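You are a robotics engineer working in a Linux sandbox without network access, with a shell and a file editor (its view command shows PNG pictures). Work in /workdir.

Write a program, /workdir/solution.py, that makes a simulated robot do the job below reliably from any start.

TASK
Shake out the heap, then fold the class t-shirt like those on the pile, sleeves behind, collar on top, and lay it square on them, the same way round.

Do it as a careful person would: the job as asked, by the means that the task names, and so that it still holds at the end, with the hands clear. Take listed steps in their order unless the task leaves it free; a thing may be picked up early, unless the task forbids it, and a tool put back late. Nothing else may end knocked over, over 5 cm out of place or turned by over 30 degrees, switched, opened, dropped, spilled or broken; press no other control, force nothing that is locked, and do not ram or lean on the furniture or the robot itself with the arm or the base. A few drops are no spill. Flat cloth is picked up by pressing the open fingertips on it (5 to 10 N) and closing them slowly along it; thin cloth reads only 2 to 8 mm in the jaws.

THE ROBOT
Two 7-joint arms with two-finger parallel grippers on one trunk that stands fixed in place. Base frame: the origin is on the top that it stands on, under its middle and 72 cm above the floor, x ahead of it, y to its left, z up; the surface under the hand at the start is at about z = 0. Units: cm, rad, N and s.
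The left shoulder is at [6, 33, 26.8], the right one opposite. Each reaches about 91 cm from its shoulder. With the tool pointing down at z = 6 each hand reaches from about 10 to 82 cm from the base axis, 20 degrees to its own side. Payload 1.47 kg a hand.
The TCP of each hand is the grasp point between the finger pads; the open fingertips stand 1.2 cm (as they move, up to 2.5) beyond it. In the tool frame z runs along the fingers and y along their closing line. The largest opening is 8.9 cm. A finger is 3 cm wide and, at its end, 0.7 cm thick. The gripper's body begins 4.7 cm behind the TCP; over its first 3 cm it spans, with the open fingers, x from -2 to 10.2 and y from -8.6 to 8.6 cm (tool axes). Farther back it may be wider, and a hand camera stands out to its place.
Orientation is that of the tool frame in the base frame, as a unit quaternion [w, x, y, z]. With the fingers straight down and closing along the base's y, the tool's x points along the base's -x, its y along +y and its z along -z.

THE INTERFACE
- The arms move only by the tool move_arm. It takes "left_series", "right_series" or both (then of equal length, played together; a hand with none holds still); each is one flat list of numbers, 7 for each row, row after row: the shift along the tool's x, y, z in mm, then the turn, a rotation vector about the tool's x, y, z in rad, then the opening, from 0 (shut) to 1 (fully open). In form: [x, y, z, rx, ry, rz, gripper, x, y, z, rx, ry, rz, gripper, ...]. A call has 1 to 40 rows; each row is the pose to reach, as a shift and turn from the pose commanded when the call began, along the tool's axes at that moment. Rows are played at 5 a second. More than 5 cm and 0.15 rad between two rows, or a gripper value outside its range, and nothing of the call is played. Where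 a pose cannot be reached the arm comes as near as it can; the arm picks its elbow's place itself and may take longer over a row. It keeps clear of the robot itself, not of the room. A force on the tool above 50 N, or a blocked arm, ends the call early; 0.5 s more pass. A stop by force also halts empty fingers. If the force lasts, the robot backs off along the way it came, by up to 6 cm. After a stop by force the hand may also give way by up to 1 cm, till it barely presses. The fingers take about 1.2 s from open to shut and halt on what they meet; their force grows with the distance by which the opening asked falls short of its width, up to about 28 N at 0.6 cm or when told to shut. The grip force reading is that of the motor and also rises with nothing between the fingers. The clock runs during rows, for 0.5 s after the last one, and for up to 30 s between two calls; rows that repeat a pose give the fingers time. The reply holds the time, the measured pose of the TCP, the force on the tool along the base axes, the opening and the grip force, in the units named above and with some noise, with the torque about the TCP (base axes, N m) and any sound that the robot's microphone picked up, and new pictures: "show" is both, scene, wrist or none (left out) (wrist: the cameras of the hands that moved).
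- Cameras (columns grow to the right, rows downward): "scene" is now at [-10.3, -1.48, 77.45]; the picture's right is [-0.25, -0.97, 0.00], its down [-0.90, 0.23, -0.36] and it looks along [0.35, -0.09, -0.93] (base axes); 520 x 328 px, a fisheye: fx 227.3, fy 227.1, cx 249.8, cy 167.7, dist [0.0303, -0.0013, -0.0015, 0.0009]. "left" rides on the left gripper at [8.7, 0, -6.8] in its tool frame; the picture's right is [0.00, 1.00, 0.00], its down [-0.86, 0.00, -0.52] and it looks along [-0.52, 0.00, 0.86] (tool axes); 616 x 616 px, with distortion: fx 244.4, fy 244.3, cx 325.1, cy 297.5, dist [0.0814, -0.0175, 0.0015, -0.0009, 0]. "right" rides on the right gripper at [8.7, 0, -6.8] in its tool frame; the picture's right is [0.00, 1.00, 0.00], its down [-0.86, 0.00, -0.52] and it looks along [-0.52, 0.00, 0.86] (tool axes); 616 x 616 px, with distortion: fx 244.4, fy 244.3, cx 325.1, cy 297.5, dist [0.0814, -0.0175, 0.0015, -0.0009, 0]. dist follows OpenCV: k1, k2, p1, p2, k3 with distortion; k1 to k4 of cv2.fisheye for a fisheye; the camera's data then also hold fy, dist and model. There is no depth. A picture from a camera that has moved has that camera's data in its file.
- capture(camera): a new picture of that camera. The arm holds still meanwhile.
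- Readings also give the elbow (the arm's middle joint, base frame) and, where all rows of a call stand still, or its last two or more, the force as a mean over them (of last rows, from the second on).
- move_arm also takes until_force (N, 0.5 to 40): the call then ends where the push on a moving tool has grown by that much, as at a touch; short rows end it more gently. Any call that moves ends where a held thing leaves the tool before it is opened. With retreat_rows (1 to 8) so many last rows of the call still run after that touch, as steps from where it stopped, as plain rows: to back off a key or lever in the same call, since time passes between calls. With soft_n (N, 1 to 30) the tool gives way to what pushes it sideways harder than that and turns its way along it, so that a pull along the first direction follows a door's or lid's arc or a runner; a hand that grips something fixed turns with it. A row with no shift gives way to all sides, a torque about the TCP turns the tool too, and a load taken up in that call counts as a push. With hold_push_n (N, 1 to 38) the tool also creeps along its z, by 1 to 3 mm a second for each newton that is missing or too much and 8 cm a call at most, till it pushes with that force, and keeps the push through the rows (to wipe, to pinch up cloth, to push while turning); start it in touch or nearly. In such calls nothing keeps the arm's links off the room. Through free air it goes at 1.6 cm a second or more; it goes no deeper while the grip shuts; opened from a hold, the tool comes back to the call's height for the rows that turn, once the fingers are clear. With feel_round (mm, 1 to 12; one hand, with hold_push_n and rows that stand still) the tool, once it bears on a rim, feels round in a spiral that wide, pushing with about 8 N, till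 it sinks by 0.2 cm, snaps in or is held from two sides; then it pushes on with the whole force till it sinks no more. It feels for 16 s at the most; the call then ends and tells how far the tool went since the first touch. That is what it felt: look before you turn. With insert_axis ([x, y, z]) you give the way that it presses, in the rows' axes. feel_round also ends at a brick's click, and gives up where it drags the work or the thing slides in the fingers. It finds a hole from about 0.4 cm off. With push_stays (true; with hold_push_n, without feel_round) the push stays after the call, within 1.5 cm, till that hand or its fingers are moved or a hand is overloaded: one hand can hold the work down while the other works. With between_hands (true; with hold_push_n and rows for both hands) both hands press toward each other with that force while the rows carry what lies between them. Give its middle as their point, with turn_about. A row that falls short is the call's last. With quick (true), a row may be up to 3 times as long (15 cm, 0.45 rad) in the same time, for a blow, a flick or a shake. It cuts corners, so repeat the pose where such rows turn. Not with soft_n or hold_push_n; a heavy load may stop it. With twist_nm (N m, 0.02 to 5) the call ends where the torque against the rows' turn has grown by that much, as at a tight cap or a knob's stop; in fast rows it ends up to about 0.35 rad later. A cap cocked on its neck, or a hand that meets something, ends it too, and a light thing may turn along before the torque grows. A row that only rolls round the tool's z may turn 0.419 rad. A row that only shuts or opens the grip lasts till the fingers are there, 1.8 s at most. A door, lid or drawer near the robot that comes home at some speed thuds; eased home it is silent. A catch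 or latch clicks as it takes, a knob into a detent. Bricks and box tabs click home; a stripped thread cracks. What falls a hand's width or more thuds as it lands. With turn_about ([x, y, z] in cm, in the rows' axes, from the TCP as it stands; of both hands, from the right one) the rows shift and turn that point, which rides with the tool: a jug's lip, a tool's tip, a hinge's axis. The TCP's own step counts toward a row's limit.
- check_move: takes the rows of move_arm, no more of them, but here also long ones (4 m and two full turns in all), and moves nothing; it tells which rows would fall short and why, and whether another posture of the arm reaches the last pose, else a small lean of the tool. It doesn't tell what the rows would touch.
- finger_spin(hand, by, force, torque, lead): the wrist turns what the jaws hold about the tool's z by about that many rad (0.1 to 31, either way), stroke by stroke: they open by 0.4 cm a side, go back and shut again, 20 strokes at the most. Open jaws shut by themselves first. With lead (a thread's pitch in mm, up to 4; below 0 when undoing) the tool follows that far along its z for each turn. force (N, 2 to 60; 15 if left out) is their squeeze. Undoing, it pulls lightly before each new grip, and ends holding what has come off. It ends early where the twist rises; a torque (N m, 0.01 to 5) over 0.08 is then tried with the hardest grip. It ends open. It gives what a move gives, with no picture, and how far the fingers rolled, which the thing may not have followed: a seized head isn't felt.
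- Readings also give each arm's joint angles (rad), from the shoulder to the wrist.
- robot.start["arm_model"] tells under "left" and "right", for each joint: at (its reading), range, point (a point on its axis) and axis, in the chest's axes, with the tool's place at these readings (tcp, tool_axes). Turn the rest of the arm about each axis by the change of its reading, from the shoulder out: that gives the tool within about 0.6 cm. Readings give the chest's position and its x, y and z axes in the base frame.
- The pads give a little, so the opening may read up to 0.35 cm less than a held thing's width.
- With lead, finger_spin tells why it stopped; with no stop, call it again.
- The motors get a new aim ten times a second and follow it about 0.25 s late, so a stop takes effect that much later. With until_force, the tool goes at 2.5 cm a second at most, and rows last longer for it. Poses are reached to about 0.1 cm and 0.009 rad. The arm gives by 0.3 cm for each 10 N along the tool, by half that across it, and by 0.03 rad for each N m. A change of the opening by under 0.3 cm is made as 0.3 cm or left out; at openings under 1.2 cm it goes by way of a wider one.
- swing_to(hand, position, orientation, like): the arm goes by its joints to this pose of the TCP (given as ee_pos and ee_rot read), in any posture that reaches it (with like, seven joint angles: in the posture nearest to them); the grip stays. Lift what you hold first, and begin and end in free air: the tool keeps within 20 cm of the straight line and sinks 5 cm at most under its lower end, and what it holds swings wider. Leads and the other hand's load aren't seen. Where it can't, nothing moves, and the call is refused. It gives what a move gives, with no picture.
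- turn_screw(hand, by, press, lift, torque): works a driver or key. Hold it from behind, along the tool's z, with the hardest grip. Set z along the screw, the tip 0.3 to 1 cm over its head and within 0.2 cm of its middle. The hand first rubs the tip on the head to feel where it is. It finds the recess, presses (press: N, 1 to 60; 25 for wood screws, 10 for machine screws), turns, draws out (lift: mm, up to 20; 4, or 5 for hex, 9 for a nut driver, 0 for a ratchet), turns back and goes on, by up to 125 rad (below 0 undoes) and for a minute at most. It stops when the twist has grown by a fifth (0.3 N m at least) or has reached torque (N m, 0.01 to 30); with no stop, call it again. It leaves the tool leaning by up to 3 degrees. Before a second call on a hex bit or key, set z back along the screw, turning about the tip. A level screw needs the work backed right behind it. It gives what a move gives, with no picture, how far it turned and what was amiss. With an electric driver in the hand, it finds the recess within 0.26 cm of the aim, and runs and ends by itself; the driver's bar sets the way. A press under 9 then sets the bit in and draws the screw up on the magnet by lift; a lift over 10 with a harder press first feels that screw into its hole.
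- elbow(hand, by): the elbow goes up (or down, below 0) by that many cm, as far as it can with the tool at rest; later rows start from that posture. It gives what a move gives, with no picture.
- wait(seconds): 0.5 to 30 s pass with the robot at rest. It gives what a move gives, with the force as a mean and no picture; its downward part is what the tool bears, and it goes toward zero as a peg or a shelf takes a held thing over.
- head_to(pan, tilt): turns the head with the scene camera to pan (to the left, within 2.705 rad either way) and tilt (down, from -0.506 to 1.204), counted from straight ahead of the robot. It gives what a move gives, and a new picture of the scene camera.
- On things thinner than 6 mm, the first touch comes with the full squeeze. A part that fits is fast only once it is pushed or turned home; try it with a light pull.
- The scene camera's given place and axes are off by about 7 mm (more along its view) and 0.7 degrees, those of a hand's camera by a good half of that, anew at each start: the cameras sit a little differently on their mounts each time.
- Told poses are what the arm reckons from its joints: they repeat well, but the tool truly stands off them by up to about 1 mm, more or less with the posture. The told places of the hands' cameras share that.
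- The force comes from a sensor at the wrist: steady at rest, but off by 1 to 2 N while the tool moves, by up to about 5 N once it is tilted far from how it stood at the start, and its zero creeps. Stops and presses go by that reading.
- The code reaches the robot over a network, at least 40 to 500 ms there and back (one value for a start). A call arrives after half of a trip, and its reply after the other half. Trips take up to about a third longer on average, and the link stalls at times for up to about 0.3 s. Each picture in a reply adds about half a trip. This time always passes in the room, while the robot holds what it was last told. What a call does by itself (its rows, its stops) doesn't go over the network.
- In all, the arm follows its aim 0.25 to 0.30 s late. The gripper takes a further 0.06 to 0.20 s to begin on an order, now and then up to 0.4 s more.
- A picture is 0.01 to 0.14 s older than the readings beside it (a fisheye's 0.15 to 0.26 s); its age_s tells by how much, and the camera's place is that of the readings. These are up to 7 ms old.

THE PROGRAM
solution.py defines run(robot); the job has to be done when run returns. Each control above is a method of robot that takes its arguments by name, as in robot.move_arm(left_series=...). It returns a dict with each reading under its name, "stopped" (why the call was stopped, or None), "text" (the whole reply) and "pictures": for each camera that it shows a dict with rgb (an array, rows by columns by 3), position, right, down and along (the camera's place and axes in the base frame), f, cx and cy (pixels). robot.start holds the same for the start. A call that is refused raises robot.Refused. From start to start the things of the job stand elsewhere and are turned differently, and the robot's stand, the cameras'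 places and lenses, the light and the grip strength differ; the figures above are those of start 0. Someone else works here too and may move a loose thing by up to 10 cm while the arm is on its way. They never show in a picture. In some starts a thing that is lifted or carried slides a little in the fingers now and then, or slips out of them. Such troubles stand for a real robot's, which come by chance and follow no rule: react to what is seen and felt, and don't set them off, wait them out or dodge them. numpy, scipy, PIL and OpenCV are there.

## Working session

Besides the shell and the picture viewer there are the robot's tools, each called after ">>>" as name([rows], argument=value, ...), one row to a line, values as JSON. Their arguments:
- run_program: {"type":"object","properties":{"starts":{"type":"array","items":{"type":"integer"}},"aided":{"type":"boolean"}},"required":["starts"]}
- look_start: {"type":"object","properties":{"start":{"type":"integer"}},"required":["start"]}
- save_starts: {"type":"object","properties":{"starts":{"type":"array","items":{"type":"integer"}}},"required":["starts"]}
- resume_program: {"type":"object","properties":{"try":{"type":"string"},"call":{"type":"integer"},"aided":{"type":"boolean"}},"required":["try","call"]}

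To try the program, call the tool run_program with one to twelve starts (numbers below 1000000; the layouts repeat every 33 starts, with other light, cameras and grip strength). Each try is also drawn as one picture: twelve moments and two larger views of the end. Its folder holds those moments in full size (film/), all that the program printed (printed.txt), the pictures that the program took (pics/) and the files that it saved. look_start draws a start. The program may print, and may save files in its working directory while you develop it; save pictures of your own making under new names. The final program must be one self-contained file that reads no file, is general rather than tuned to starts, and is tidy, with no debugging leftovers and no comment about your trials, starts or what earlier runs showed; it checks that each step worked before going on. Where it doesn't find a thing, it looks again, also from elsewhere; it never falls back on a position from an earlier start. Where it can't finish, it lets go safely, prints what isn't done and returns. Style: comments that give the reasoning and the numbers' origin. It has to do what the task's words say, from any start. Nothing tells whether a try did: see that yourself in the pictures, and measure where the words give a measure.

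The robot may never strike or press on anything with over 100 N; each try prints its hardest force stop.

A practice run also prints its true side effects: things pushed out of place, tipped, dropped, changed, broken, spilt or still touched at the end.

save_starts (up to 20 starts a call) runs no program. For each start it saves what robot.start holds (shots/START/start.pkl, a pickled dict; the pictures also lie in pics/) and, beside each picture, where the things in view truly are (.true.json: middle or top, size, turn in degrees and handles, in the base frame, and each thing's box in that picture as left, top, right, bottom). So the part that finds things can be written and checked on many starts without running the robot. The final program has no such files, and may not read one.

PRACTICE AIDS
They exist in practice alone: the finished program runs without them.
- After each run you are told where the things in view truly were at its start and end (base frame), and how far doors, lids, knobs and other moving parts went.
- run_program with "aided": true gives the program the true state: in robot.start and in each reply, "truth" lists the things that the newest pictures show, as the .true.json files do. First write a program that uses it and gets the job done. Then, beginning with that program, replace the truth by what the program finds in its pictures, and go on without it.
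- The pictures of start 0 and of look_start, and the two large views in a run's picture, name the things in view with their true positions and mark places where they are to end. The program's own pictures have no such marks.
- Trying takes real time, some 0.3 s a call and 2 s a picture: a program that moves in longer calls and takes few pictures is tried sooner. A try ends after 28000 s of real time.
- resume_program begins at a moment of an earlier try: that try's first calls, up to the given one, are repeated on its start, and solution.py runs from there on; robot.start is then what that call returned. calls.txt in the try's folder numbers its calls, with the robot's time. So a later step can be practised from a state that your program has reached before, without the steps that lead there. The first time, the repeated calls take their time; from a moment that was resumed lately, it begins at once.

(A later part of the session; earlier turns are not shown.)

View /workdir/v/a.jpg

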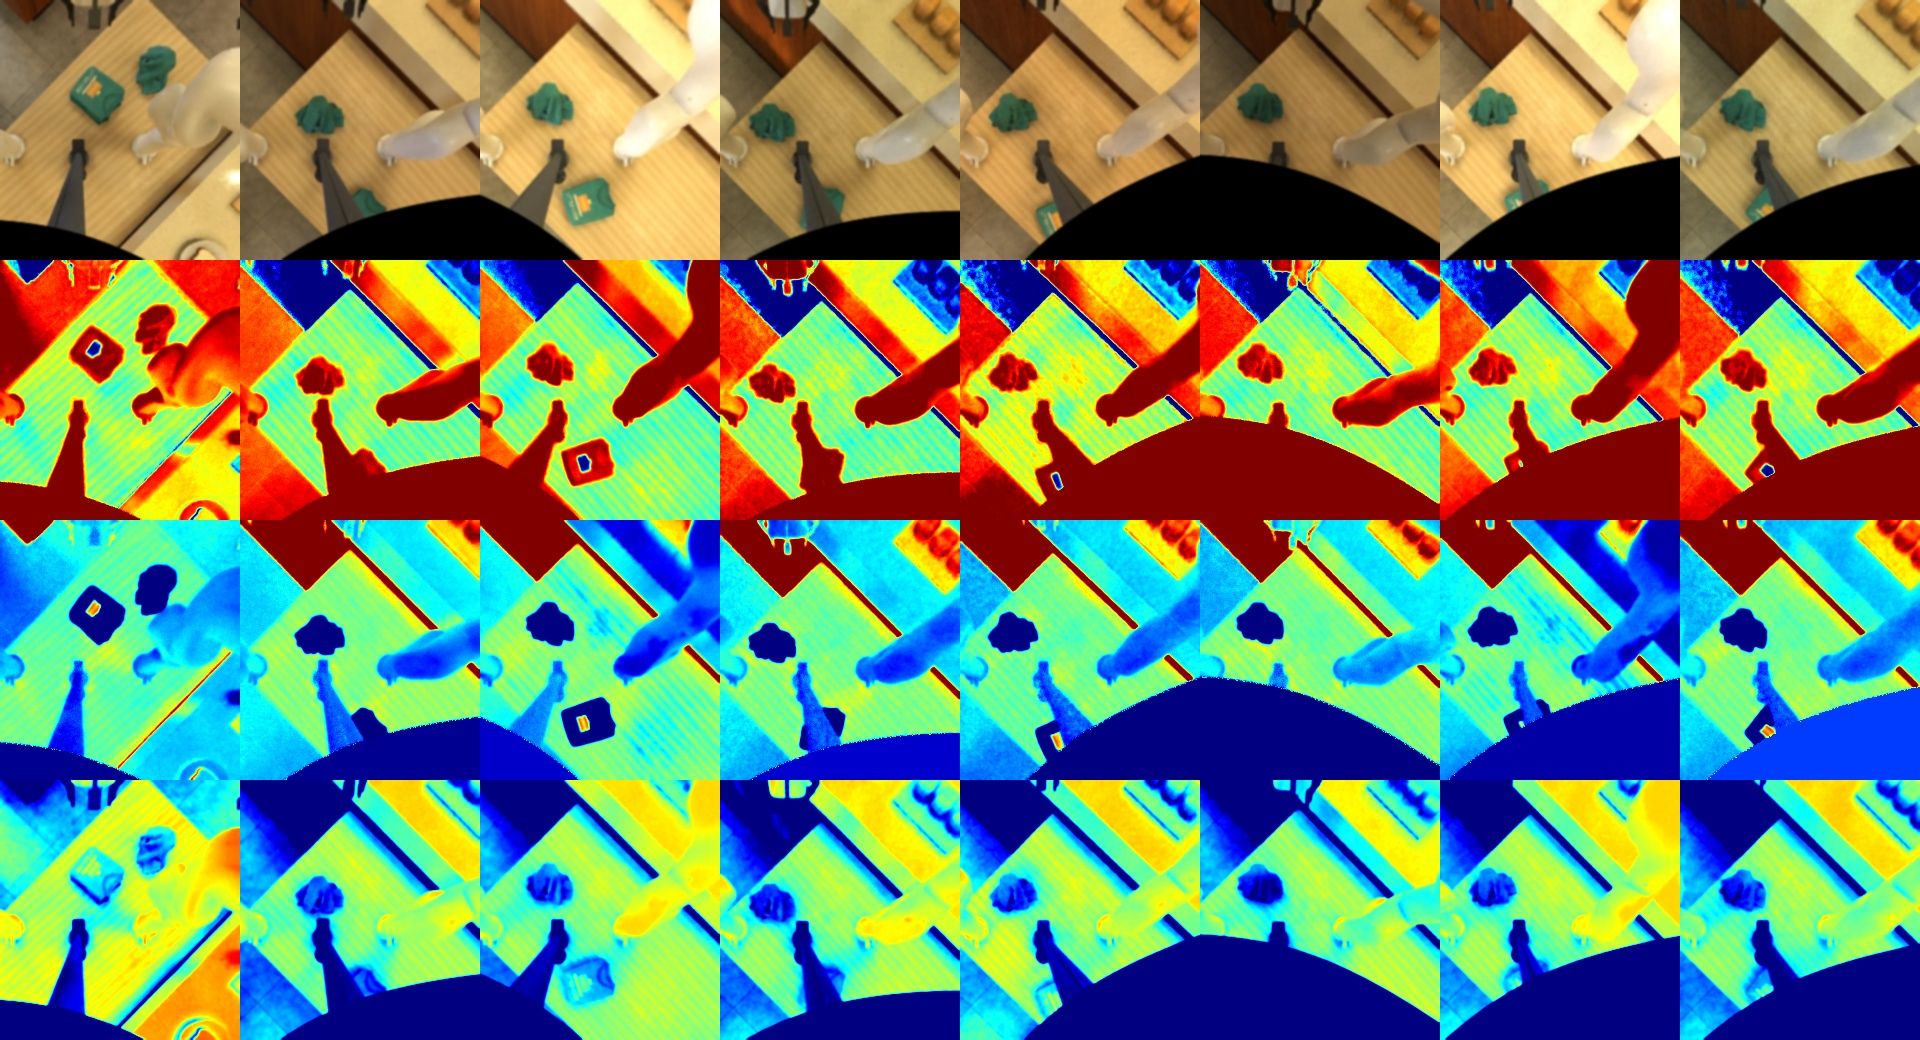

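View /workdir/v/b.jpg

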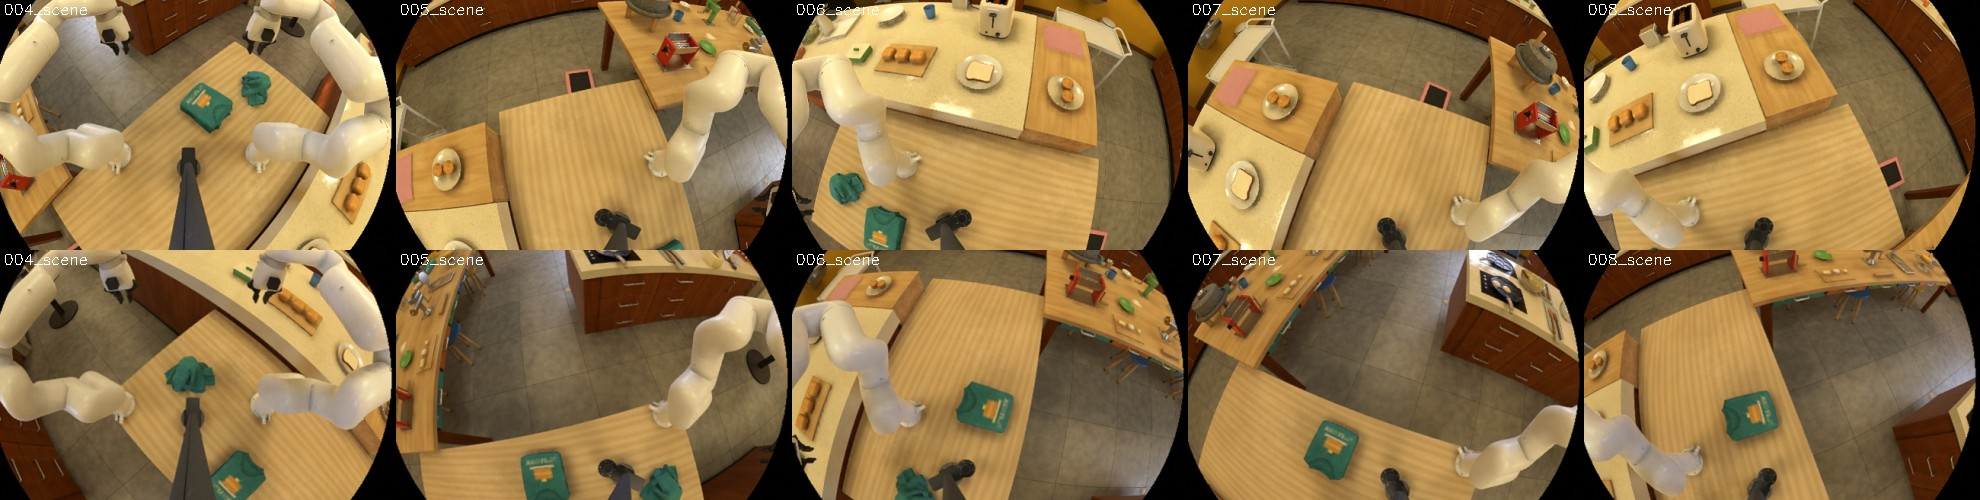

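```bash
cd /workdir && ls && ls src dev runs | head -120 && cat src/a_base.py
```

```text
dev
pics
runs
shots
solution.py
src
start0
v
dev:
base0.py
cam.py
dbg.py
e7.py
kin.py
mont.py
sheet.py
t1.py
tops.py

runs:
002_start1
004_start1
005_start3
005_start4
006_start10
006_start12
006_start13
006_start15
006_start16
006_start18
006_start3
006_start4
006_start5
006_start6
006_start8
006_start9
007_start0
007_start1
007_start10
007_start12
007_start13
007_start18
007_start3
007_start4
007_start5
007_start6
007_start8
007_start9

src:
a_base.py
import numpy as np
import cv2
from scipy import ndimage, optimize
from scipy.spatial.transform import Rotation

UP = np.array([0.0, 0.0, 1.0])
HANDS = ("left", "right")
OTHER = {"left": "right", "right": "left"}
SHOULDER = {"left": np.array([6.0, 33.0, 26.8]), "right": np.array([6.0, -33.0, 26.8])}
MAX_OPENING = 8.9


def unit(v):
    v = np.asarray(v, float)
    return v / (np.linalg.norm(v, axis=-1, keepdims=True) + 1e-12)


def wrap(angle):
    return (angle + np.pi) % (2 * np.pi) - np.pi


def heading(v):
    v = np.asarray(v, float)
    return np.arctan2(v[..., 1], v[..., 0])


def along(angle):
    return np.stack([np.cos(angle), np.sin(angle)], -1)


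def left_of(v):
    v = np.asarray(v, float)
    return np.stack([-v[..., 1], v[..., 0]], -1)


def at_height(xy, z):
    xy = np.asarray(xy, float)[..., :2]
    return np.concatenate([xy, np.broadcast_to(np.asarray(z, float)[..., None], xy.shape[:-1] + (1,))], -1)


# ---------------------------------------------------------------- cameras

def project(pic, points):
    """Pixels of base-frame points, and whether the picture shows them."""
    d = np.asarray(points, float) - pic["position"]
    x, y, z = d @ pic["right"], d @ pic["down"], d @ pic["along"]
    k = pic["dist"]
    if pic["model"] == "fisheye":
        r = np.hypot(x, y) + 1e-9
        angle = np.arctan2(r, z)
        bent = angle * np.polyval([k[3], k[2], k[1], k[0], 1.0], angle ** 2)
        u, v = x / r * bent, y / r * bent
        seen = angle < 1.05  # the lens goes black a little beyond this
    else:
        a, b = x / np.maximum(z, 1e-3), y / np.maximum(z, 1e-3)
        r2 = a * a + b * b
        gain = np.polyval([k[4], k[1], k[0], 1.0], r2)
        u = a * gain + 2 * k[2] * a * b + k[3] * (r2 + 2 * a * a)
        v = b * gain + k[2] * (r2 + 2 * b * b) + 2 * k[3] * a * b
        seen = (z > 0.1) & (r2 < 3.2)  # the picture's corners; beyond, the polynomial turns back
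    px = np.stack([pic["f"] * u + pic["cx"], pic["fy"] * v + pic["cy"]], -1)
    rows, cols = pic["rgb"].shape[:2]
    seen &= (px[..., 0] > 1) & (px[..., 0] < cols - 2) & (px[..., 1] > 1) & (px[..., 1] < rows - 2)
    return px, seen


# ---------------------------------------------------------------- moving

def tool_axes(camera_heading, lean=(0.0, 0.0)):
    """Fingers down, the camera's side toward a heading; then the fingertips swung out by lean (rad)."""
    c, s = np.cos(camera_heading), np.sin(camera_heading)
    upright = np.array([[c, s, 0.0], [s, -c, 0.0], [0.0, 0.0, -1.0]])
    return Rotation.from_rotvec([lean[1], -lean[0], 0.0]).as_matrix() @ upright


def bearing(hand, p):
    return heading(np.asarray(p, float)[..., :2] - SHOULDER[hand][:2])


class Pose:
    """A hand's place, the heading of its camera side, its lean and its opening in cm."""

    def __init__(self, p, turn, lean=(0.0, 0.0), opening=0.0):
        self.p, self.turn = np.array(p, float), float(turn)
        self.lean, self.opening = np.array(lean, float), float(opening)

    def but(self, **changes):
        return Pose(**{**vars(self), **changes})

    def shifted(self, by):
        return self.but(p=self.p + by)

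    def toward(self, other, t):
        return Pose(**{k: v + (vars(other)[k] - v) * t for k, v in vars(self).items()})

    def axes(self):
        return tool_axes(self.turn, self.lean)


class Arms:
    """Moves the hands through poses given in the base frame."""

    def __init__(self, robot):
        self.robot, self.now = robot, robot.start
        self.asked = {h: self.now[h + "_grip_width"] for h in HANDS}

    def call(self, name, **arguments):
        self.now = getattr(self.robot, name)(**arguments)
        return self.now

    def width(self, hand):
        return self.now[hand + "_grip_width"]

    def measured(self, hand):
        w, x, y, z = self.now[hand + "_ee_rot"]
        return np.array(self.now[hand + "_ee_pos"], float), Rotation.from_quat([x, y, z, w]).as_matrix()

    def pose(self, hand):
        p, axes = self.measured(hand)
        lean = unit(axes[:2, 2]) * np.arccos(np.clip(-axes[2, 2], -1, 1))
        upright = Rotation.from_rotvec([-lean[1], lean[0], 0.0]).as_matrix() @ axes
        # The last joint reads zero with the camera facing away from the shoulder; it tells which
        # of the headings a full turn apart the wrist is really at.
        roll = self.now[hand + "_joint angles"][6] * (1 if hand == "left" else -1)
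        guess = bearing(hand, p) + roll
        return Pose(p, guess + wrap(heading(upright[:, 0]) - guess), lean, self.asked[hand])

    def go(self, step=4.8, rest=0, **arguments):
        """left, right: a Pose or a list of them, played together, at most step cm a row."""
        ways = {h: arguments.pop(h) for h in HANDS if h in arguments}
        ways = {h: [self.pose(h)] + (w if isinstance(w, list) else [w]) for h, w in ways.items()}
        legs = max(len(w) for w in ways.values())
        ways = {h: w + w[-1:] * (legs - len(w)) for h, w in ways.items()}
        most_turn = 0.42 if arguments.get("quick") else 0.14
        rows = {h: [] for h in ways}
        for i in range(1, legs):
            count = 1
            for w in ways.values():
                a, b = w[i - 1], w[i]
                swing = np.hypot(b.turn - a.turn, np.linalg.norm(b.lean - a.lean))
                count = max(count, np.linalg.norm(b.p - a.p) / step, swing / most_turn)
            count = int(np.ceil(count - 0.01))
            for h, w in ways.items():
                rows[h] += [w[i - 1].toward(w[i], (k + 1) / count) for k in range(count)]
        return self.play({h: r + r[-1:] * rest for h, r in rows.items()}, **arguments)

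    def play(self, rows, show=None, **options):
        """Sends rows as they are; False where the robot stopped."""
        total = len(next(iter(rows.values())))
        for first in range(0, total, 40):
            series = {}
            for hand, poses in rows.items():
                p, axes = self.measured(hand)
                numbers = []
                for pose in poses[first:first + 40]:
                    numbers += [*(10 * axes.T @ (pose.p - p)),
                                *Rotation.from_matrix(axes.T @ pose.axes()).as_rotvec(),
                                np.clip(pose.opening / MAX_OPENING, 0, 1)]
                    self.asked[hand] = pose.opening
                series[hand + "_series"] = [round(float(n), 4) for n in numbers]
            if show and first + 40 >= total:
                series["show"] = show
            if self.call("move_arm", **series, **options)["stopped"]:
                return False
        return True

    def picture(self, camera):
        return self.robot.capture(camera=camera)["pictures"][camera]
```

```bash
cd /workdir && cat dev/dbg.py dev/e7.py dev/cam.py dev/mont.py dev/kin.py
```

```text
# ---- development only
import time, pickle
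_T0 = time.time(); _N = [0]
def LOG(*a):
    open('log.txt', 'a').write(' '.join(str(x) for x in a) + '\n')
def F(a, k=1): return ','.join(f'{v:.{k}f}' for v in np.ravel(a))
_call = Arms.call
def _logged(self, name, **kw):
    l = _call(self, name, **kw); _N[0] += 1
    import sys
    fr = sys._getframe(1); names = []
    while fr and len(names) < 2:
        if fr.f_code.co_name not in ('go', 'play', 'call'): names.append(fr.f_code.co_name)
        fr = fr.f_back
    LOG(f"{_N[0]} [{time.time()-_T0:.0f} t={l['t']:.1f}] {'<'.join(names)} " + ' '.join(f"{h[0].upper()} {F(l[h+'_ee_pos'])} w{l[h+'_grip_width']} F{l[h+'_wrist_force'][2]:.0f} q{F(l[h+'_joint angles'])}" for h in HANDS), (l.get('stopped') or '')[:150], ' '.join(x[:200] for x in l['text'].split('\n') if 'short' in x))
    return l
Arms.call = _logged
def truth(r, tag=''):
    T = [t for t in r.get('truth', []) if 'teal' in t['name']]
    if not T: return None
    T = T[0]; LOG(f"   truth {tag} own {T['own_corners']} neck {T['neck']} open {T['lies_open']} top {T['top_z']}"); return T
def ident(robot):
    for s in range(36):
        d = pickle.load(open(f'/workdir/shots/{s}/start.pkl', 'rb'))
        if np.allclose(d['left_ee_pos'], robot.start['left_ee_pos'], atol=.1) and np.allclose(d['right_ee_pos'], robot.start['right_ee_pos'], atol=.1): return s
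U = np.array([1, 1, 0]) / 2 ** .5; V = np.array([1, -1, 0]) / 2 ** .5
def uv(u, v, z): return U * u + V * v + UP * z
def near_turn(hand, p, closing, prefer=None):
    b = bearing(hand, p); t = heading(closing) + np.pi / 2
    c = [b + wrap(t - b), b + wrap(t + np.pi - b)]
    return min(c, key=lambda x: abs(x - (b if prefer is None else prefer)))
def pinch(a, poses, w=3.0):
    a.go(**{h: [p.but(p=at_height(p.p, 9), opening=w), p.but(p=at_height(p.p, 3.0), opening=w)] for h, p in poses.items()})
    rows = {h: [a.pose(h).but(opening=o) for o in [w, w, w, w * .75, w * .5, w * .25, 0, 0]] for h in poses}
    a.play(rows, hold_push_n=7, show='wrist')
def reachmap(a, robot):
    a.go(left=Pose([38, 25, 35], 0, opening=3), right=Pose([38, -25, 35], 0, opening=3), quick=True, step=9)
    for h in HANDS: a.call('elbow', hand=h, by=20)
    for pan in (0, 2.1, -2.1, 2.7, -2.7): a.call('head_to', pan=pan, tilt=1.2)
    def check(h, ways):
        p, ax = a.measured(h); n = []
        for q in ways: n += [*(10 * ax.T @ (q.p - p)), *Rotation.from_matrix(ax.T @ q.axes()).as_rotvec(), .3]
        try: t = robot.check_move(**{h + '_series': [float(x) for x in n]})['text']
        except robot.Refused as e: t = 'REF ' + str(e)
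        LOG('check', h, [F(q.p, 0) for q in ways[-1:]], len(ways), t.replace('\n', ' | ')[:700])
    S = SHOULDER['right']
    for z in (2.5, 15, 30, 45):
        for turn in (0, 1.57):
            check('right', [Pose(at_height(S[:2] + along(.5) * r, z), .5 + turn) for r in range(30, 10, -1)])
    for turn in (-1.57, 0, -3):
        check('left', [Pose([x, -11, 2.5], turn) for x in range(24, -4, -2)])
        check('left', [Pose([x, -5, 2.5], turn) for x in range(24, -4, -2)])
    for z in (15, 30, 45):
      for r in (18, 22, 26):
        for off in (0, 1.57, -1.57):
            check('right', [Pose(at_height(S[:2] + along(t) * r, z), t + off) for t in np.arange(.4, 2.65, .2)])
    check('right', [Pose([35, -10, z], .5) for z in range(46, 70, 2)])
def run(robot):
    a = Arms(robot); sid = ident(robot)
    if sid in (0, 1): return reachmap(a, robot)
    across = sid % 2
    T = truth(robot.start); c = np.array(T['centre']); g = c + [3, 0, 0]
    a.call('head_to', pan=0, tilt=1.0)
    park = Pose([36, 24, 35], -0.3, opening=3)
    a.go(left=park, right=Pose(at_height(g, 22), bearing('right', g), opening=5), quick=True, step=9)
    for h in HANDS: a.call('elbow', hand=h, by=20)
    a.go(right=a.pose('right').but(p=at_height(g, 9)))
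    a.go(right=[a.pose('right').but(opening=o) for o in (3.5, 2, 0, 0)])
    def drag():
        p = a.pose('right')
        a.go(right=[p.but(p=p.p + [3, 0, 22]), Pose([27, 6, 52], 1.0)], rest=2, show='scene'); truth(a.now, 'hang')
        a.go(right=[Pose([28, 4, 42], 1.0), Pose([38, -24, 8], 1.2), Pose([39, -27, 4], 1.2)], show='scene')
        C = np.array(truth(a.now, 'dragged')['own_corners']); p = a.pose('right').p
        k = np.argmax(np.linalg.norm(C - p, axis=1)); return k, C[k], unit((C[k] - p)[:2])
    def grip(h, tip, d):
        p = tip[:2] - d * 1.5
        return Pose(at_height(p, 3), near_turn(h, p, left_of(d) if across else d))
    k1, tip, d = drag()
    a.go(right=[a.pose('right').but(opening=4)] * 3 + [a.pose('right').but(opening=3).shifted(UP * 14)])
    pinch(a, {'right': grip('right', tip, d)})
    k2, tip, d = drag()
    pinch(a, {'left': grip('left', tip, d)})
    held = {'right': k1, 'left': k2}; LOG('held', held)
    def line(mid, ang, half, z): return {'left': Pose(at_height(np.array(mid) + along(ang) * half, z), ang - np.pi / 2 - (0.8 if across else 0)), 'right': Pose(at_height(np.array(mid) - along(ang) * half, z), ang - np.pi / 2 + (0.8 if across else 0))}
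    half = np.linalg.norm((a.pose('left').p - a.pose('right').p)[:2]) / 2
    a.go(**{h: a.pose(h).but(p=at_height(a.pose(h).p, 42)) for h in HANDS}, rest=2, show='scene'); truth(a.now, 'diag')
    if set(held.values()) != {2, 3}:
        h = 'left' if held['left'] < 2 else 'right'; k = 5 - held[OTHER[h]]
        if k > 3: return
        P = {x: a.pose(x) for x in HANDS}
        a.go(**{x: [P[x].shifted([-9, -3, -14]), P[x].but(p=at_height(P[x].p + [4, 0, 0], 8))] for x in HANDS}, show='both')
        C = np.array(truth(a.now, 'flaps')['own_corners']); tip = C[k]
        a.go(**{h: [a.pose(h).but(opening=4)] * 3 + [a.pose(h).but(opening=3).shifted(UP * 12)]}, show='scene')
        T = truth(a.now, 'rel'); tip = np.array(T['own_corners'][k])
        pinch(a, {h: grip(h, tip, unit((tip - T['centre'])[:2]))})
    a.go(**{h: a.pose(h).shifted(UP * 15 + [4, 0, 0]) for h in HANDS})
    def line(u, half, z): return {'left': Pose(uv(u, 24.5 - half, z), .8 if not across else -.8), 'right': Pose(uv(u, 24.5 + half, z), .8 if not across else 2.3)}
    a.go(**line(24, 19, 46), rest=3, show='scene'); truth(a.now, 'sleeves')
    L = [line(16, 19, 44), line(13, 19, 32), line(20, 19, 16), line(31, 19.5, 4)]
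    a.go(**{h: [l[h] for l in L] for h in HANDS}, show='scene'); truth(a.now, 'laid')
    a.go(**{h: [a.pose(h).but(opening=4)] * 3 + [a.pose(h).but(opening=4).shifted(UP * 14)] for h in HANDS})
    a.go(left=park, right=Pose(uv(16, 24, 30) + [3, 3, 0], .8, lean=along(.8) * .5, opening=8.9), show='both'); truth(a.now, 'end')
import numpy as np, cv2, json, pickle
def project(p, P):
    P=np.asarray(P,float); d=P-np.asarray(p['position'])
    x=d@np.asarray(p['right']); y=d@np.asarray(p['down']); z=d@np.asarray(p['along'])
    k=p['dist']
    if p['model']=='fisheye':
        r=np.hypot(x,y)+1e-9; th=np.arctan2(r,z)
        t2=th*th; td=th*(1+k[0]*t2+k[1]*t2**2+k[2]*t2**3+k[3]*t2**4)
        u=x/r*td; v=y/r*td; ok=th<1.15
    else:
        zz=np.maximum(z,1e-3); a=x/zz; b=y/zz; r2=a*a+b*b
        g=1+k[0]*r2+k[1]*r2**2+k[4]*r2**3
        u=a*g+2*k[2]*a*b+k[3]*(r2+2*a*a); v=b*g+k[2]*(r2+2*b*b)+2*k[3]*a*b
        ok=(z>0.1)&(r2<3.6)
    return np.stack([p['f']*u+p['cx'],p['fy']*v+p['cy']],-1),ok
def topview(p,x0,x1,y0,y1,res,z=0):
    xs=np.arange(x1,x0,-res); ys=np.arange(y1,y0,-res)
    X,Y=np.meshgrid(xs,ys,indexing='ij')
    uv,ok=project(p,np.stack([X,Y,np.full_like(X,z)],-1))
    uv[~ok]=-10
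    return cv2.remap(p['rgb'],uv[...,0].astype('f4'),uv[...,1].astype('f4'),cv2.INTER_LINEAR)
def load(path):
    p=json.load(open(path[:-4]+'.json')); p['rgb']=cv2.imread(path)[...,::-1].copy(); return p
import sys,cv2,numpy as np
# mont.py out cols height files...
out=sys.argv[1]; cols=int(sys.argv[2]); H=int(sys.argv[3]); ims=[]
for f in sys.argv[4:]:
    im=cv2.imread(f); im=cv2.resize(im,(int(im.shape[1]*H/im.shape[0]),H),interpolation=cv2.INTER_AREA if H<im.shape[0] else cv2.INTER_CUBIC)
    cv2.putText(im,f.split('/')[-1][:-4],(3,14),0,0.5,(255,255,255),1); ims.append(im)
rows=[np.hstack(ims[i:i+cols]) for i in range(0,len(ims),cols)]
W=max(r.shape[1] for r in rows)
cv2.imwrite(out,np.vstack([np.pad(r,((0,0),(0,W-r.shape[1]),(0,0))) for r in rows]),[cv2.IMWRITE_JPEG_QUALITY,90])
import numpy as np, pickle
from base0 import *
class Arm:
    def __init__(s,m,chest=(0,0,26.8)):
        s.at=np.array(m['at']); s.lim=np.array(m['range']); s.pt=np.array(m['point'])+chest
        s.ax=np.array([unit(a) for a in m['axis']]); s.tcp=np.array(m['tcp'])+chest; s.R=np.array(m['tool_axes']).T
    def fk(s,q):
        R=np.eye(3); t=np.zeros(3); P=[];A=[]
        for p,a,d in zip(s.pt,s.ax,np.asarray(q)-s.at):
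            P.append(R@p+t); A.append(R@a)
            K=np.array([[0,-a[2],a[1]],[a[2],0,-a[0]],[-a[1],a[0],0]])
            r=np.eye(3)+np.sin(d)*K+(1-np.cos(d))*K@K
            t=t+R@(p-r@p); R=R@r
        return R@s.tcp+t,R@s.R,np.array(P),np.array(A)
    def ik(s,p,R,q,it=60):
        q=np.array(q,float)
        for i in range(it):
            t,r,P,A=s.fk(q)
            e=np.r_[(p-t)/30,Rot.from_matrix(R@r.T).as_rotvec()]
            if np.linalg.norm(e)<1e-3: break
            J=np.r_[np.cross(A,t-P).T/30,A.T]
            dq=J.T@np.linalg.solve(J@J.T+1e-3*np.eye(6),e)
            dq*=min(1,0.3/np.abs(dq).max())
            q=np.clip(q+dq,s.lim[:,0],s.lim[:,1])
        return q,np.linalg.norm(e)
d=pickle.load(open('/workdir/shots/1/start.pkl','rb'))
arms={h:Arm(d['arm_model'][h]) for h in ('left','right')}
if __name__=='__main__':
    np.set_printoptions(precision=2,suppress=True)
    for h in arms:
        t,r,P,A=arms[h].fk(np.zeros(7)); print(h,t,'\n',r,'\n',np.c_[P,A])
        print(arms[h].lim.T)
    print(arms['right'].fk([0.764, 0.11, 0.335, 2.546, -0.072, 0.494, -1.981])[:2])
    print(arms['left'].fk([1.194, -0.529, -1.712, 2.304, 0.866, 1.89, -2.234])[:2])
```

View /workdir/runs/007_start4/film.png

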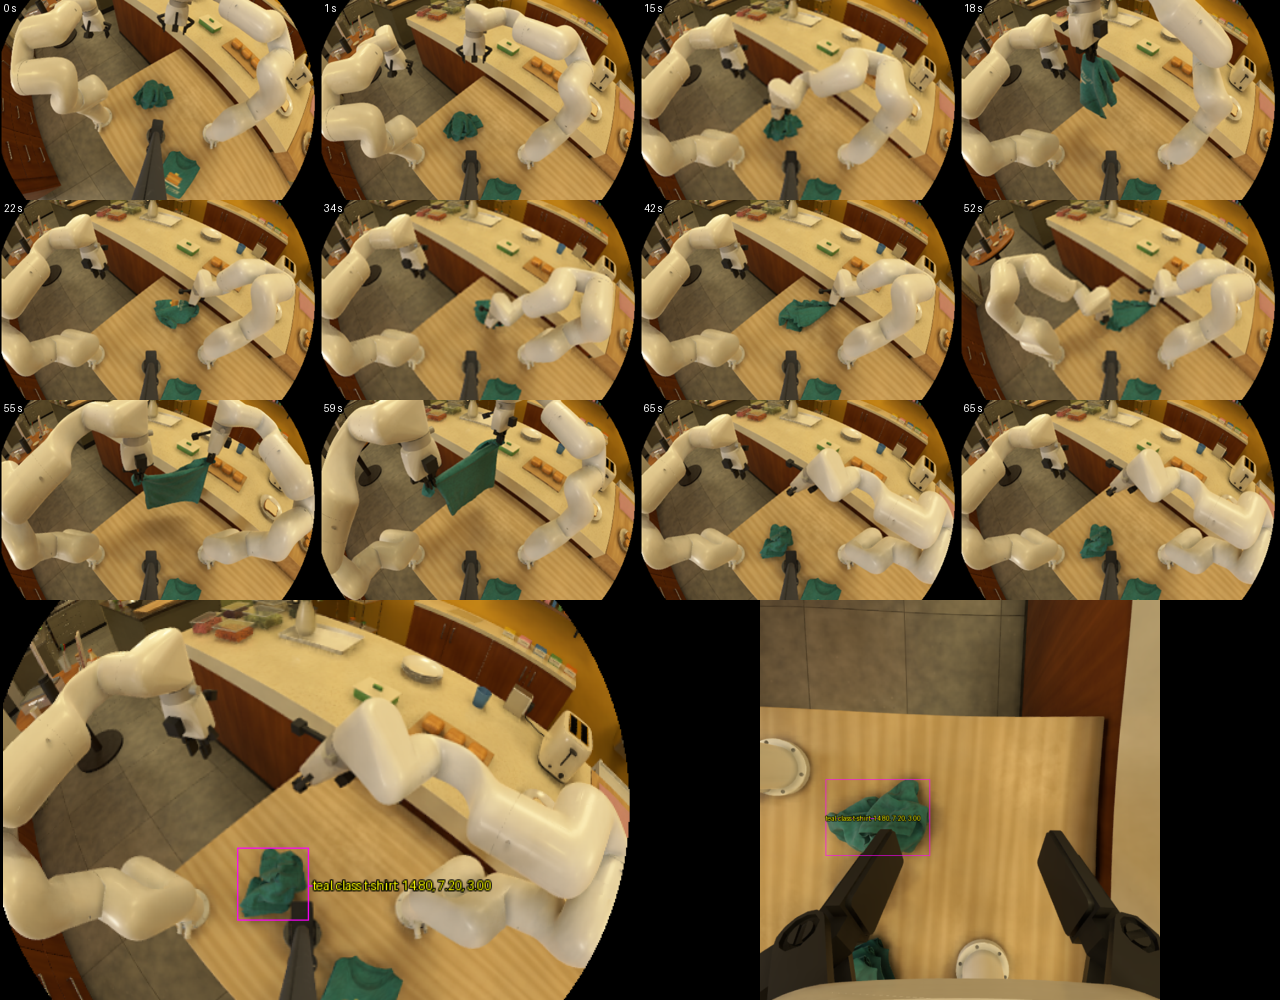

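View /workdir/start0/pics/000_scene.png

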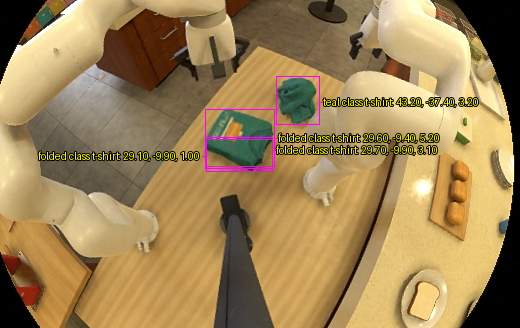

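```bash
cd /workdir && cat runs/007_start4/log.txt | cut -c1-260; cat shots/1/pics/000_scene.true.json | head -c 3000; ls runs/007_start4 runs/007_start4/film runs/007_start4/pics
```

```text
   truth  own [[16.6, 7.9, 0.1], [23.7, 5.9, 0.1], [25.1, -5.6, 0.1], [21.9, 14.5, 0.1]] neck [31.1, 0.2, 0.5] open 0.2 top 11.1
1 [2 t=1.2] run<<module> L 42.6,37.5,29.4 w8.88 F0 q-0.7,-0.4,0.5,2.2,0.2,1.3,2.8 R 46.3,-1.5,33.2 w8.88 F0 q0.4,0.1,0.2,1.6,-0.0,1.4,-2.5  
2 [5 t=3.9] run<<module> L 36.0,24.0,35.0 w2.95 F-0 q0.1,-0.6,0.1,2.2,0.1,1.5,-0.1 R 27.2,5.4,21.9 w5.0 F0 q0.6,-0.1,0.5,2.2,0.1,1.1,-0.0  
3 [5 t=4.8] run<<module> L 36.0,24.1,35.0 w2.95 F-0 q0.1,-0.6,0.1,2.2,0.1,1.5,-0.1 R 27.2,5.5,21.9 w5.0 F0 q0.6,-0.1,0.5,2.2,0.1,1.1,-0.0  
4 [6 t=5.7] run<<module> L 36.0,24.1,35.0 w2.95 F-0 q0.1,-0.6,0.1,2.2,0.1,1.5,-0.1 R 27.2,5.5,21.9 w5.0 F0 q0.6,-0.1,0.5,2.2,0.1,1.1,-0.0  
5 [10 t=7.0] run<<module> L 36.0,24.1,35.0 w2.95 F-0 q0.1,-0.6,0.1,2.2,0.1,1.5,-0.1 R 27.2,5.4,9.0 w5.0 F0 q0.6,0.1,0.5,2.3,-0.1,0.7,0.1  
6 [70 t=14.9] run<<module> L 36.0,24.1,35.0 w2.95 F-0 q0.1,-0.6,0.1,2.2,0.1,1.5,-0.1 R 27.2,5.4,9.0 w0.4 F0 q0.6,0.1,0.5,2.3,-0.1,0.7,0.1  
7 [96 t=18.0] drag<run L 36.0,24.1,35.0 w2.95 F-0 q0.1,-0.6,0.1,2.2,0.1,1.5,-0.1 R 26.9,6.0,52.0 w0.4 F-0 q0.6,0.1,0.5,1.0,-0.1,2.0,0.1  
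   truth hang own [[20.2, -0.5, 31.7], [25.8, 2.6, 36.5], [32.6, 5.9, 26.1], [20.6, 3.3, 20.2]] neck [35.3, 13.0, 27.2] open 0.14 top 51.8
8 [132 t=21.6] drag<run L 36.0,24.1,35.0 w2.95 F-0 q0.1,-0.6,0.1,2.2,0.1,1.5,-0.1 R 39.1,-26.9,3.9 w0.4 F2 q0.3,-0.0,-0.1,2.7,0.0,0.4,-1.0  
   truth dragged own [[27.0, -22.4, 0.2], [33.8, -20.1, 0.3], [38.4, -9.8, 0.1], [23.5, -11.6, 0.1]] neck [40.8, -2.8, 2.3] open 0.3 top 5.1
9 [155 t=24.5] run<<module> L 36.0,24.0,35.0 w2.95 F-0 q0.1,-0.6,0.1,2.2,0.1,1.5,-0.1 R 39.1,-26.8,17.9 w2.95 F0 q0.3,-0.4,-0.1,2.6,-0.0,1.0,-1.0  
10 [164 t=26.6] pinch<run L 36.0,24.1,35.0 w2.95 F-0 q0.1,-0.6,0.1,2.2,0.1,1.5,-0.1 R 24.4,-12.6,3.1 w2.95 F2 q0.5,-0.2,0.4,2.9,0.2,0.4,-0.1  
11 [235 t=34.4] pinch<run L 36.0,24.1,35.0 w2.95 F-0 q0.1,-0.6,0.1,2.2,0.1,1.5,-0.1 R 24.6,-12.5,2.9 w0.65 F8 q0.4,-0.2,0.4,2.9,0.2,0.4,-0.1  
12 [275 t=37.9] drag<run L 36.0,24.0,35.0 w2.95 F-0 q0.1,-0.6,0.1,2.2,0.1,1.5,-0.1 R 27.1,6.1,51.7 w0.6 F-1 q0.6,0.1,0.6,1.0,-0.1,2.0,0.1  
   truth hang own [[28.8, 12.3, 23.6], [24.5, -0.1, 6.6], [27.7, 5.3, 7.3], [27.0, 6.6, 48.9]] neck [26.9, 12.4, 27.8] open 0.11 top 51.3
13 [314 t=41.5] drag<run L 36.0,24.0,35.0 w2.95 F-0 q0.1,-0.6,0.1,2.2,0.1,1.5,-0.1 R 39.2,-26.9,4.0 w0.6 F0 q0.2,-0.0,-0.0,2.7,0.0,0.4,-1.0  
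   truth dragged own [[34.5, -2.6, 3.3], [23.1, 1.6, 0.2], [27.2, 5.7, 0.1], [39.0, -26.3, 1.2]] neck [40.1, -4.9, 1.9] open 0.36 top 5.2
14 [341 t=44.2] pinch<run L 27.7,4.3,3.1 w2.95 F3 q0.1,0.1,0.8,2.6,-0.2,0.4,1.4 R 39.2,-26.9,4.0 w0.6 F0 q0.2,-0.0,-0.0,2.7,-0.0,0.4,-1.0  
15 [428 t=52.1] pinch<run L 27.8,4.1,3.1 w0.75 F7 q0.1,0.1,0.8,2.6,-0.2,0.4,1.4 R 39.2,-26.9,4.0 w0.6 F0 q0.2,-0.0,-0.0,2.7,-0.0,0.4,-1.0  
held {'right': np.int64(3), 'left': np.int64(2)}
16 [465 t=54.9] run<<module> L 27.7,4.3,41.7 w0.68 F-0 q0.1,-0.4,0.6,1.8,0.2,1.7,1.0 R 39.4,-27.0,42.0 w0.6 F-0 q0.2,-0.4,-0.0,1.9,-0.0,1.7,-1.0  
   truth diag own [[34.1, -27.8, 12.2], [31.8, 2.2, 11.2], [26.8, 5.9, 37.2], [39.2, -26.4, 39.1]] neck [38.2, -7.2, 26.7] open 0.21 top 41.6
17 [478 t=56.7] run<<module> L 31.8,4.2,56.8 w0.68 F-0 q0.2,0.1,0.8,0.9,-0.1,2.2,1.2 R 43.3,-26.9,57.0 w0.6 F-0 q0.2,0.0,-0.0,0.9,0.0,2.2,-1.0  
18 [502 t=58.7] run<<module> L 20.9,13.1,46.0 w0.72 F-0 q0.0,-0.8,0.4,1.9,0.3,1.9,1.3 R 47.5,-13.5,45.9 w0.65 F0 q0.3,0.0,0.1,1.3,-0.0,1.8,-0.4  
   truth sleeves own [[44.1, -13.0, 16.5], [24.9, 10.2, 16.0], [18.8, 15.3, 40.3], [47.4, -12.8, 43.2]] neck [37.7, 5.9, 34.3] open 0.23 top 45.2
19 [531 t=60.4] run<<module> L 13.6,6.0,35.8 w0.68 F-0 q0.2,-0.9,0.6,2.2,0.5,1.7,1.5 R 40.9,-21.2,35.9 w0.0 F0 q0.3,-0.4,0.0,2.0,0.0,1.5,-0.5 stopped in row 5 (right hand): the held thing left the tool; the commanded pose is now the measured one 
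   truth laid own [[16.9, 12.4, 0.8], [7.4, 4.3, 6.3], [11.9, 8.5, 30.0], [21.3, 8.8, 0.3]] neck [19.2, 10.1, 14.4] open 0.12 top 34.8
20 [556 t=62.9] run<<module> L 13.7,6.1,49.9 w3.95 F0 q0.2,-0.7,0.6,1.7,0.4,2.1,1.6 R 40.9,-21.2,49.8 w4.0 F-0 q0.3,-0.2,0.0,1.5,0.0,1.9,-0.5  
21 [570 t=65.1] run<<module> L 36.0,24.0,35.0 w2.95 F0 q0.4,-0.6,-0.1,2.2,-0.0,1.5,0.0 R 31.2,-2.7,30.0 w8.88 F0 q0.5,-0.7,0.4,2.6,0.3,0.7,-0.2  
   truth end own [[16.9, 12.5, 0.8], [7.0, 4.6, 0.2], [13.2, 9.2, 7.7], [21.4, 8.8, 0.1]] neck [21.4, 8.0, 1.1] open 0.18 top 9.6
{"time_s": 0.0, "things": [{"name": "teal class t-shirt", "centre": [20.2, 1.6, 3.2], "corners": [[21.7, 13.7, 0.4], [16.3, 12.2, 0.4], [15.7, -10.3, 0.9], [24.5, -8.4, 0.2]], "top_z": 11.1, "own_corners": [[14.1, 6.7, 0.1], [20.0, 2.3, 0.1], [17.2, -9.0, 0.1], [21.4, 11.0, 0.1]], "lies_open": 0.21, "neck": [24.9, -5.7, 0.5], "box": [259, 145, 321, 200]}]}runs/007_start4:
calls.txt
film
film.png
log.txt
pics
printed.txt
solution.py

runs/007_start4/film:
00_0s.png
01_1s.png
02_15s.png
03_18s.png
04_22s.png
05_34s.png
06_42s.png
07_52s.png
08_55s.png
09_59s.png
10_65s.png
11_65s.png

runs/007_start4/pics:
000_left.json
000_left.png
000_right.json
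000_right.png
000_scene.json
000_scene.png
001_scene.json
001_scene.png
009_scene.json
009_scene.png
010_scene.json
010_scene.png
013_right.json
013_right.png
015_scene.json
015_scene.png
016_scene.json
016_scene.png
018_left.json
018_left.png
020_scene.json
020_scene.png
022_scene.json
022_scene.png
023_scene.json
023_scene.png
025_left.json
025_left.png
025_right.json
025_right.png
025_scene.json
025_scene.png
```

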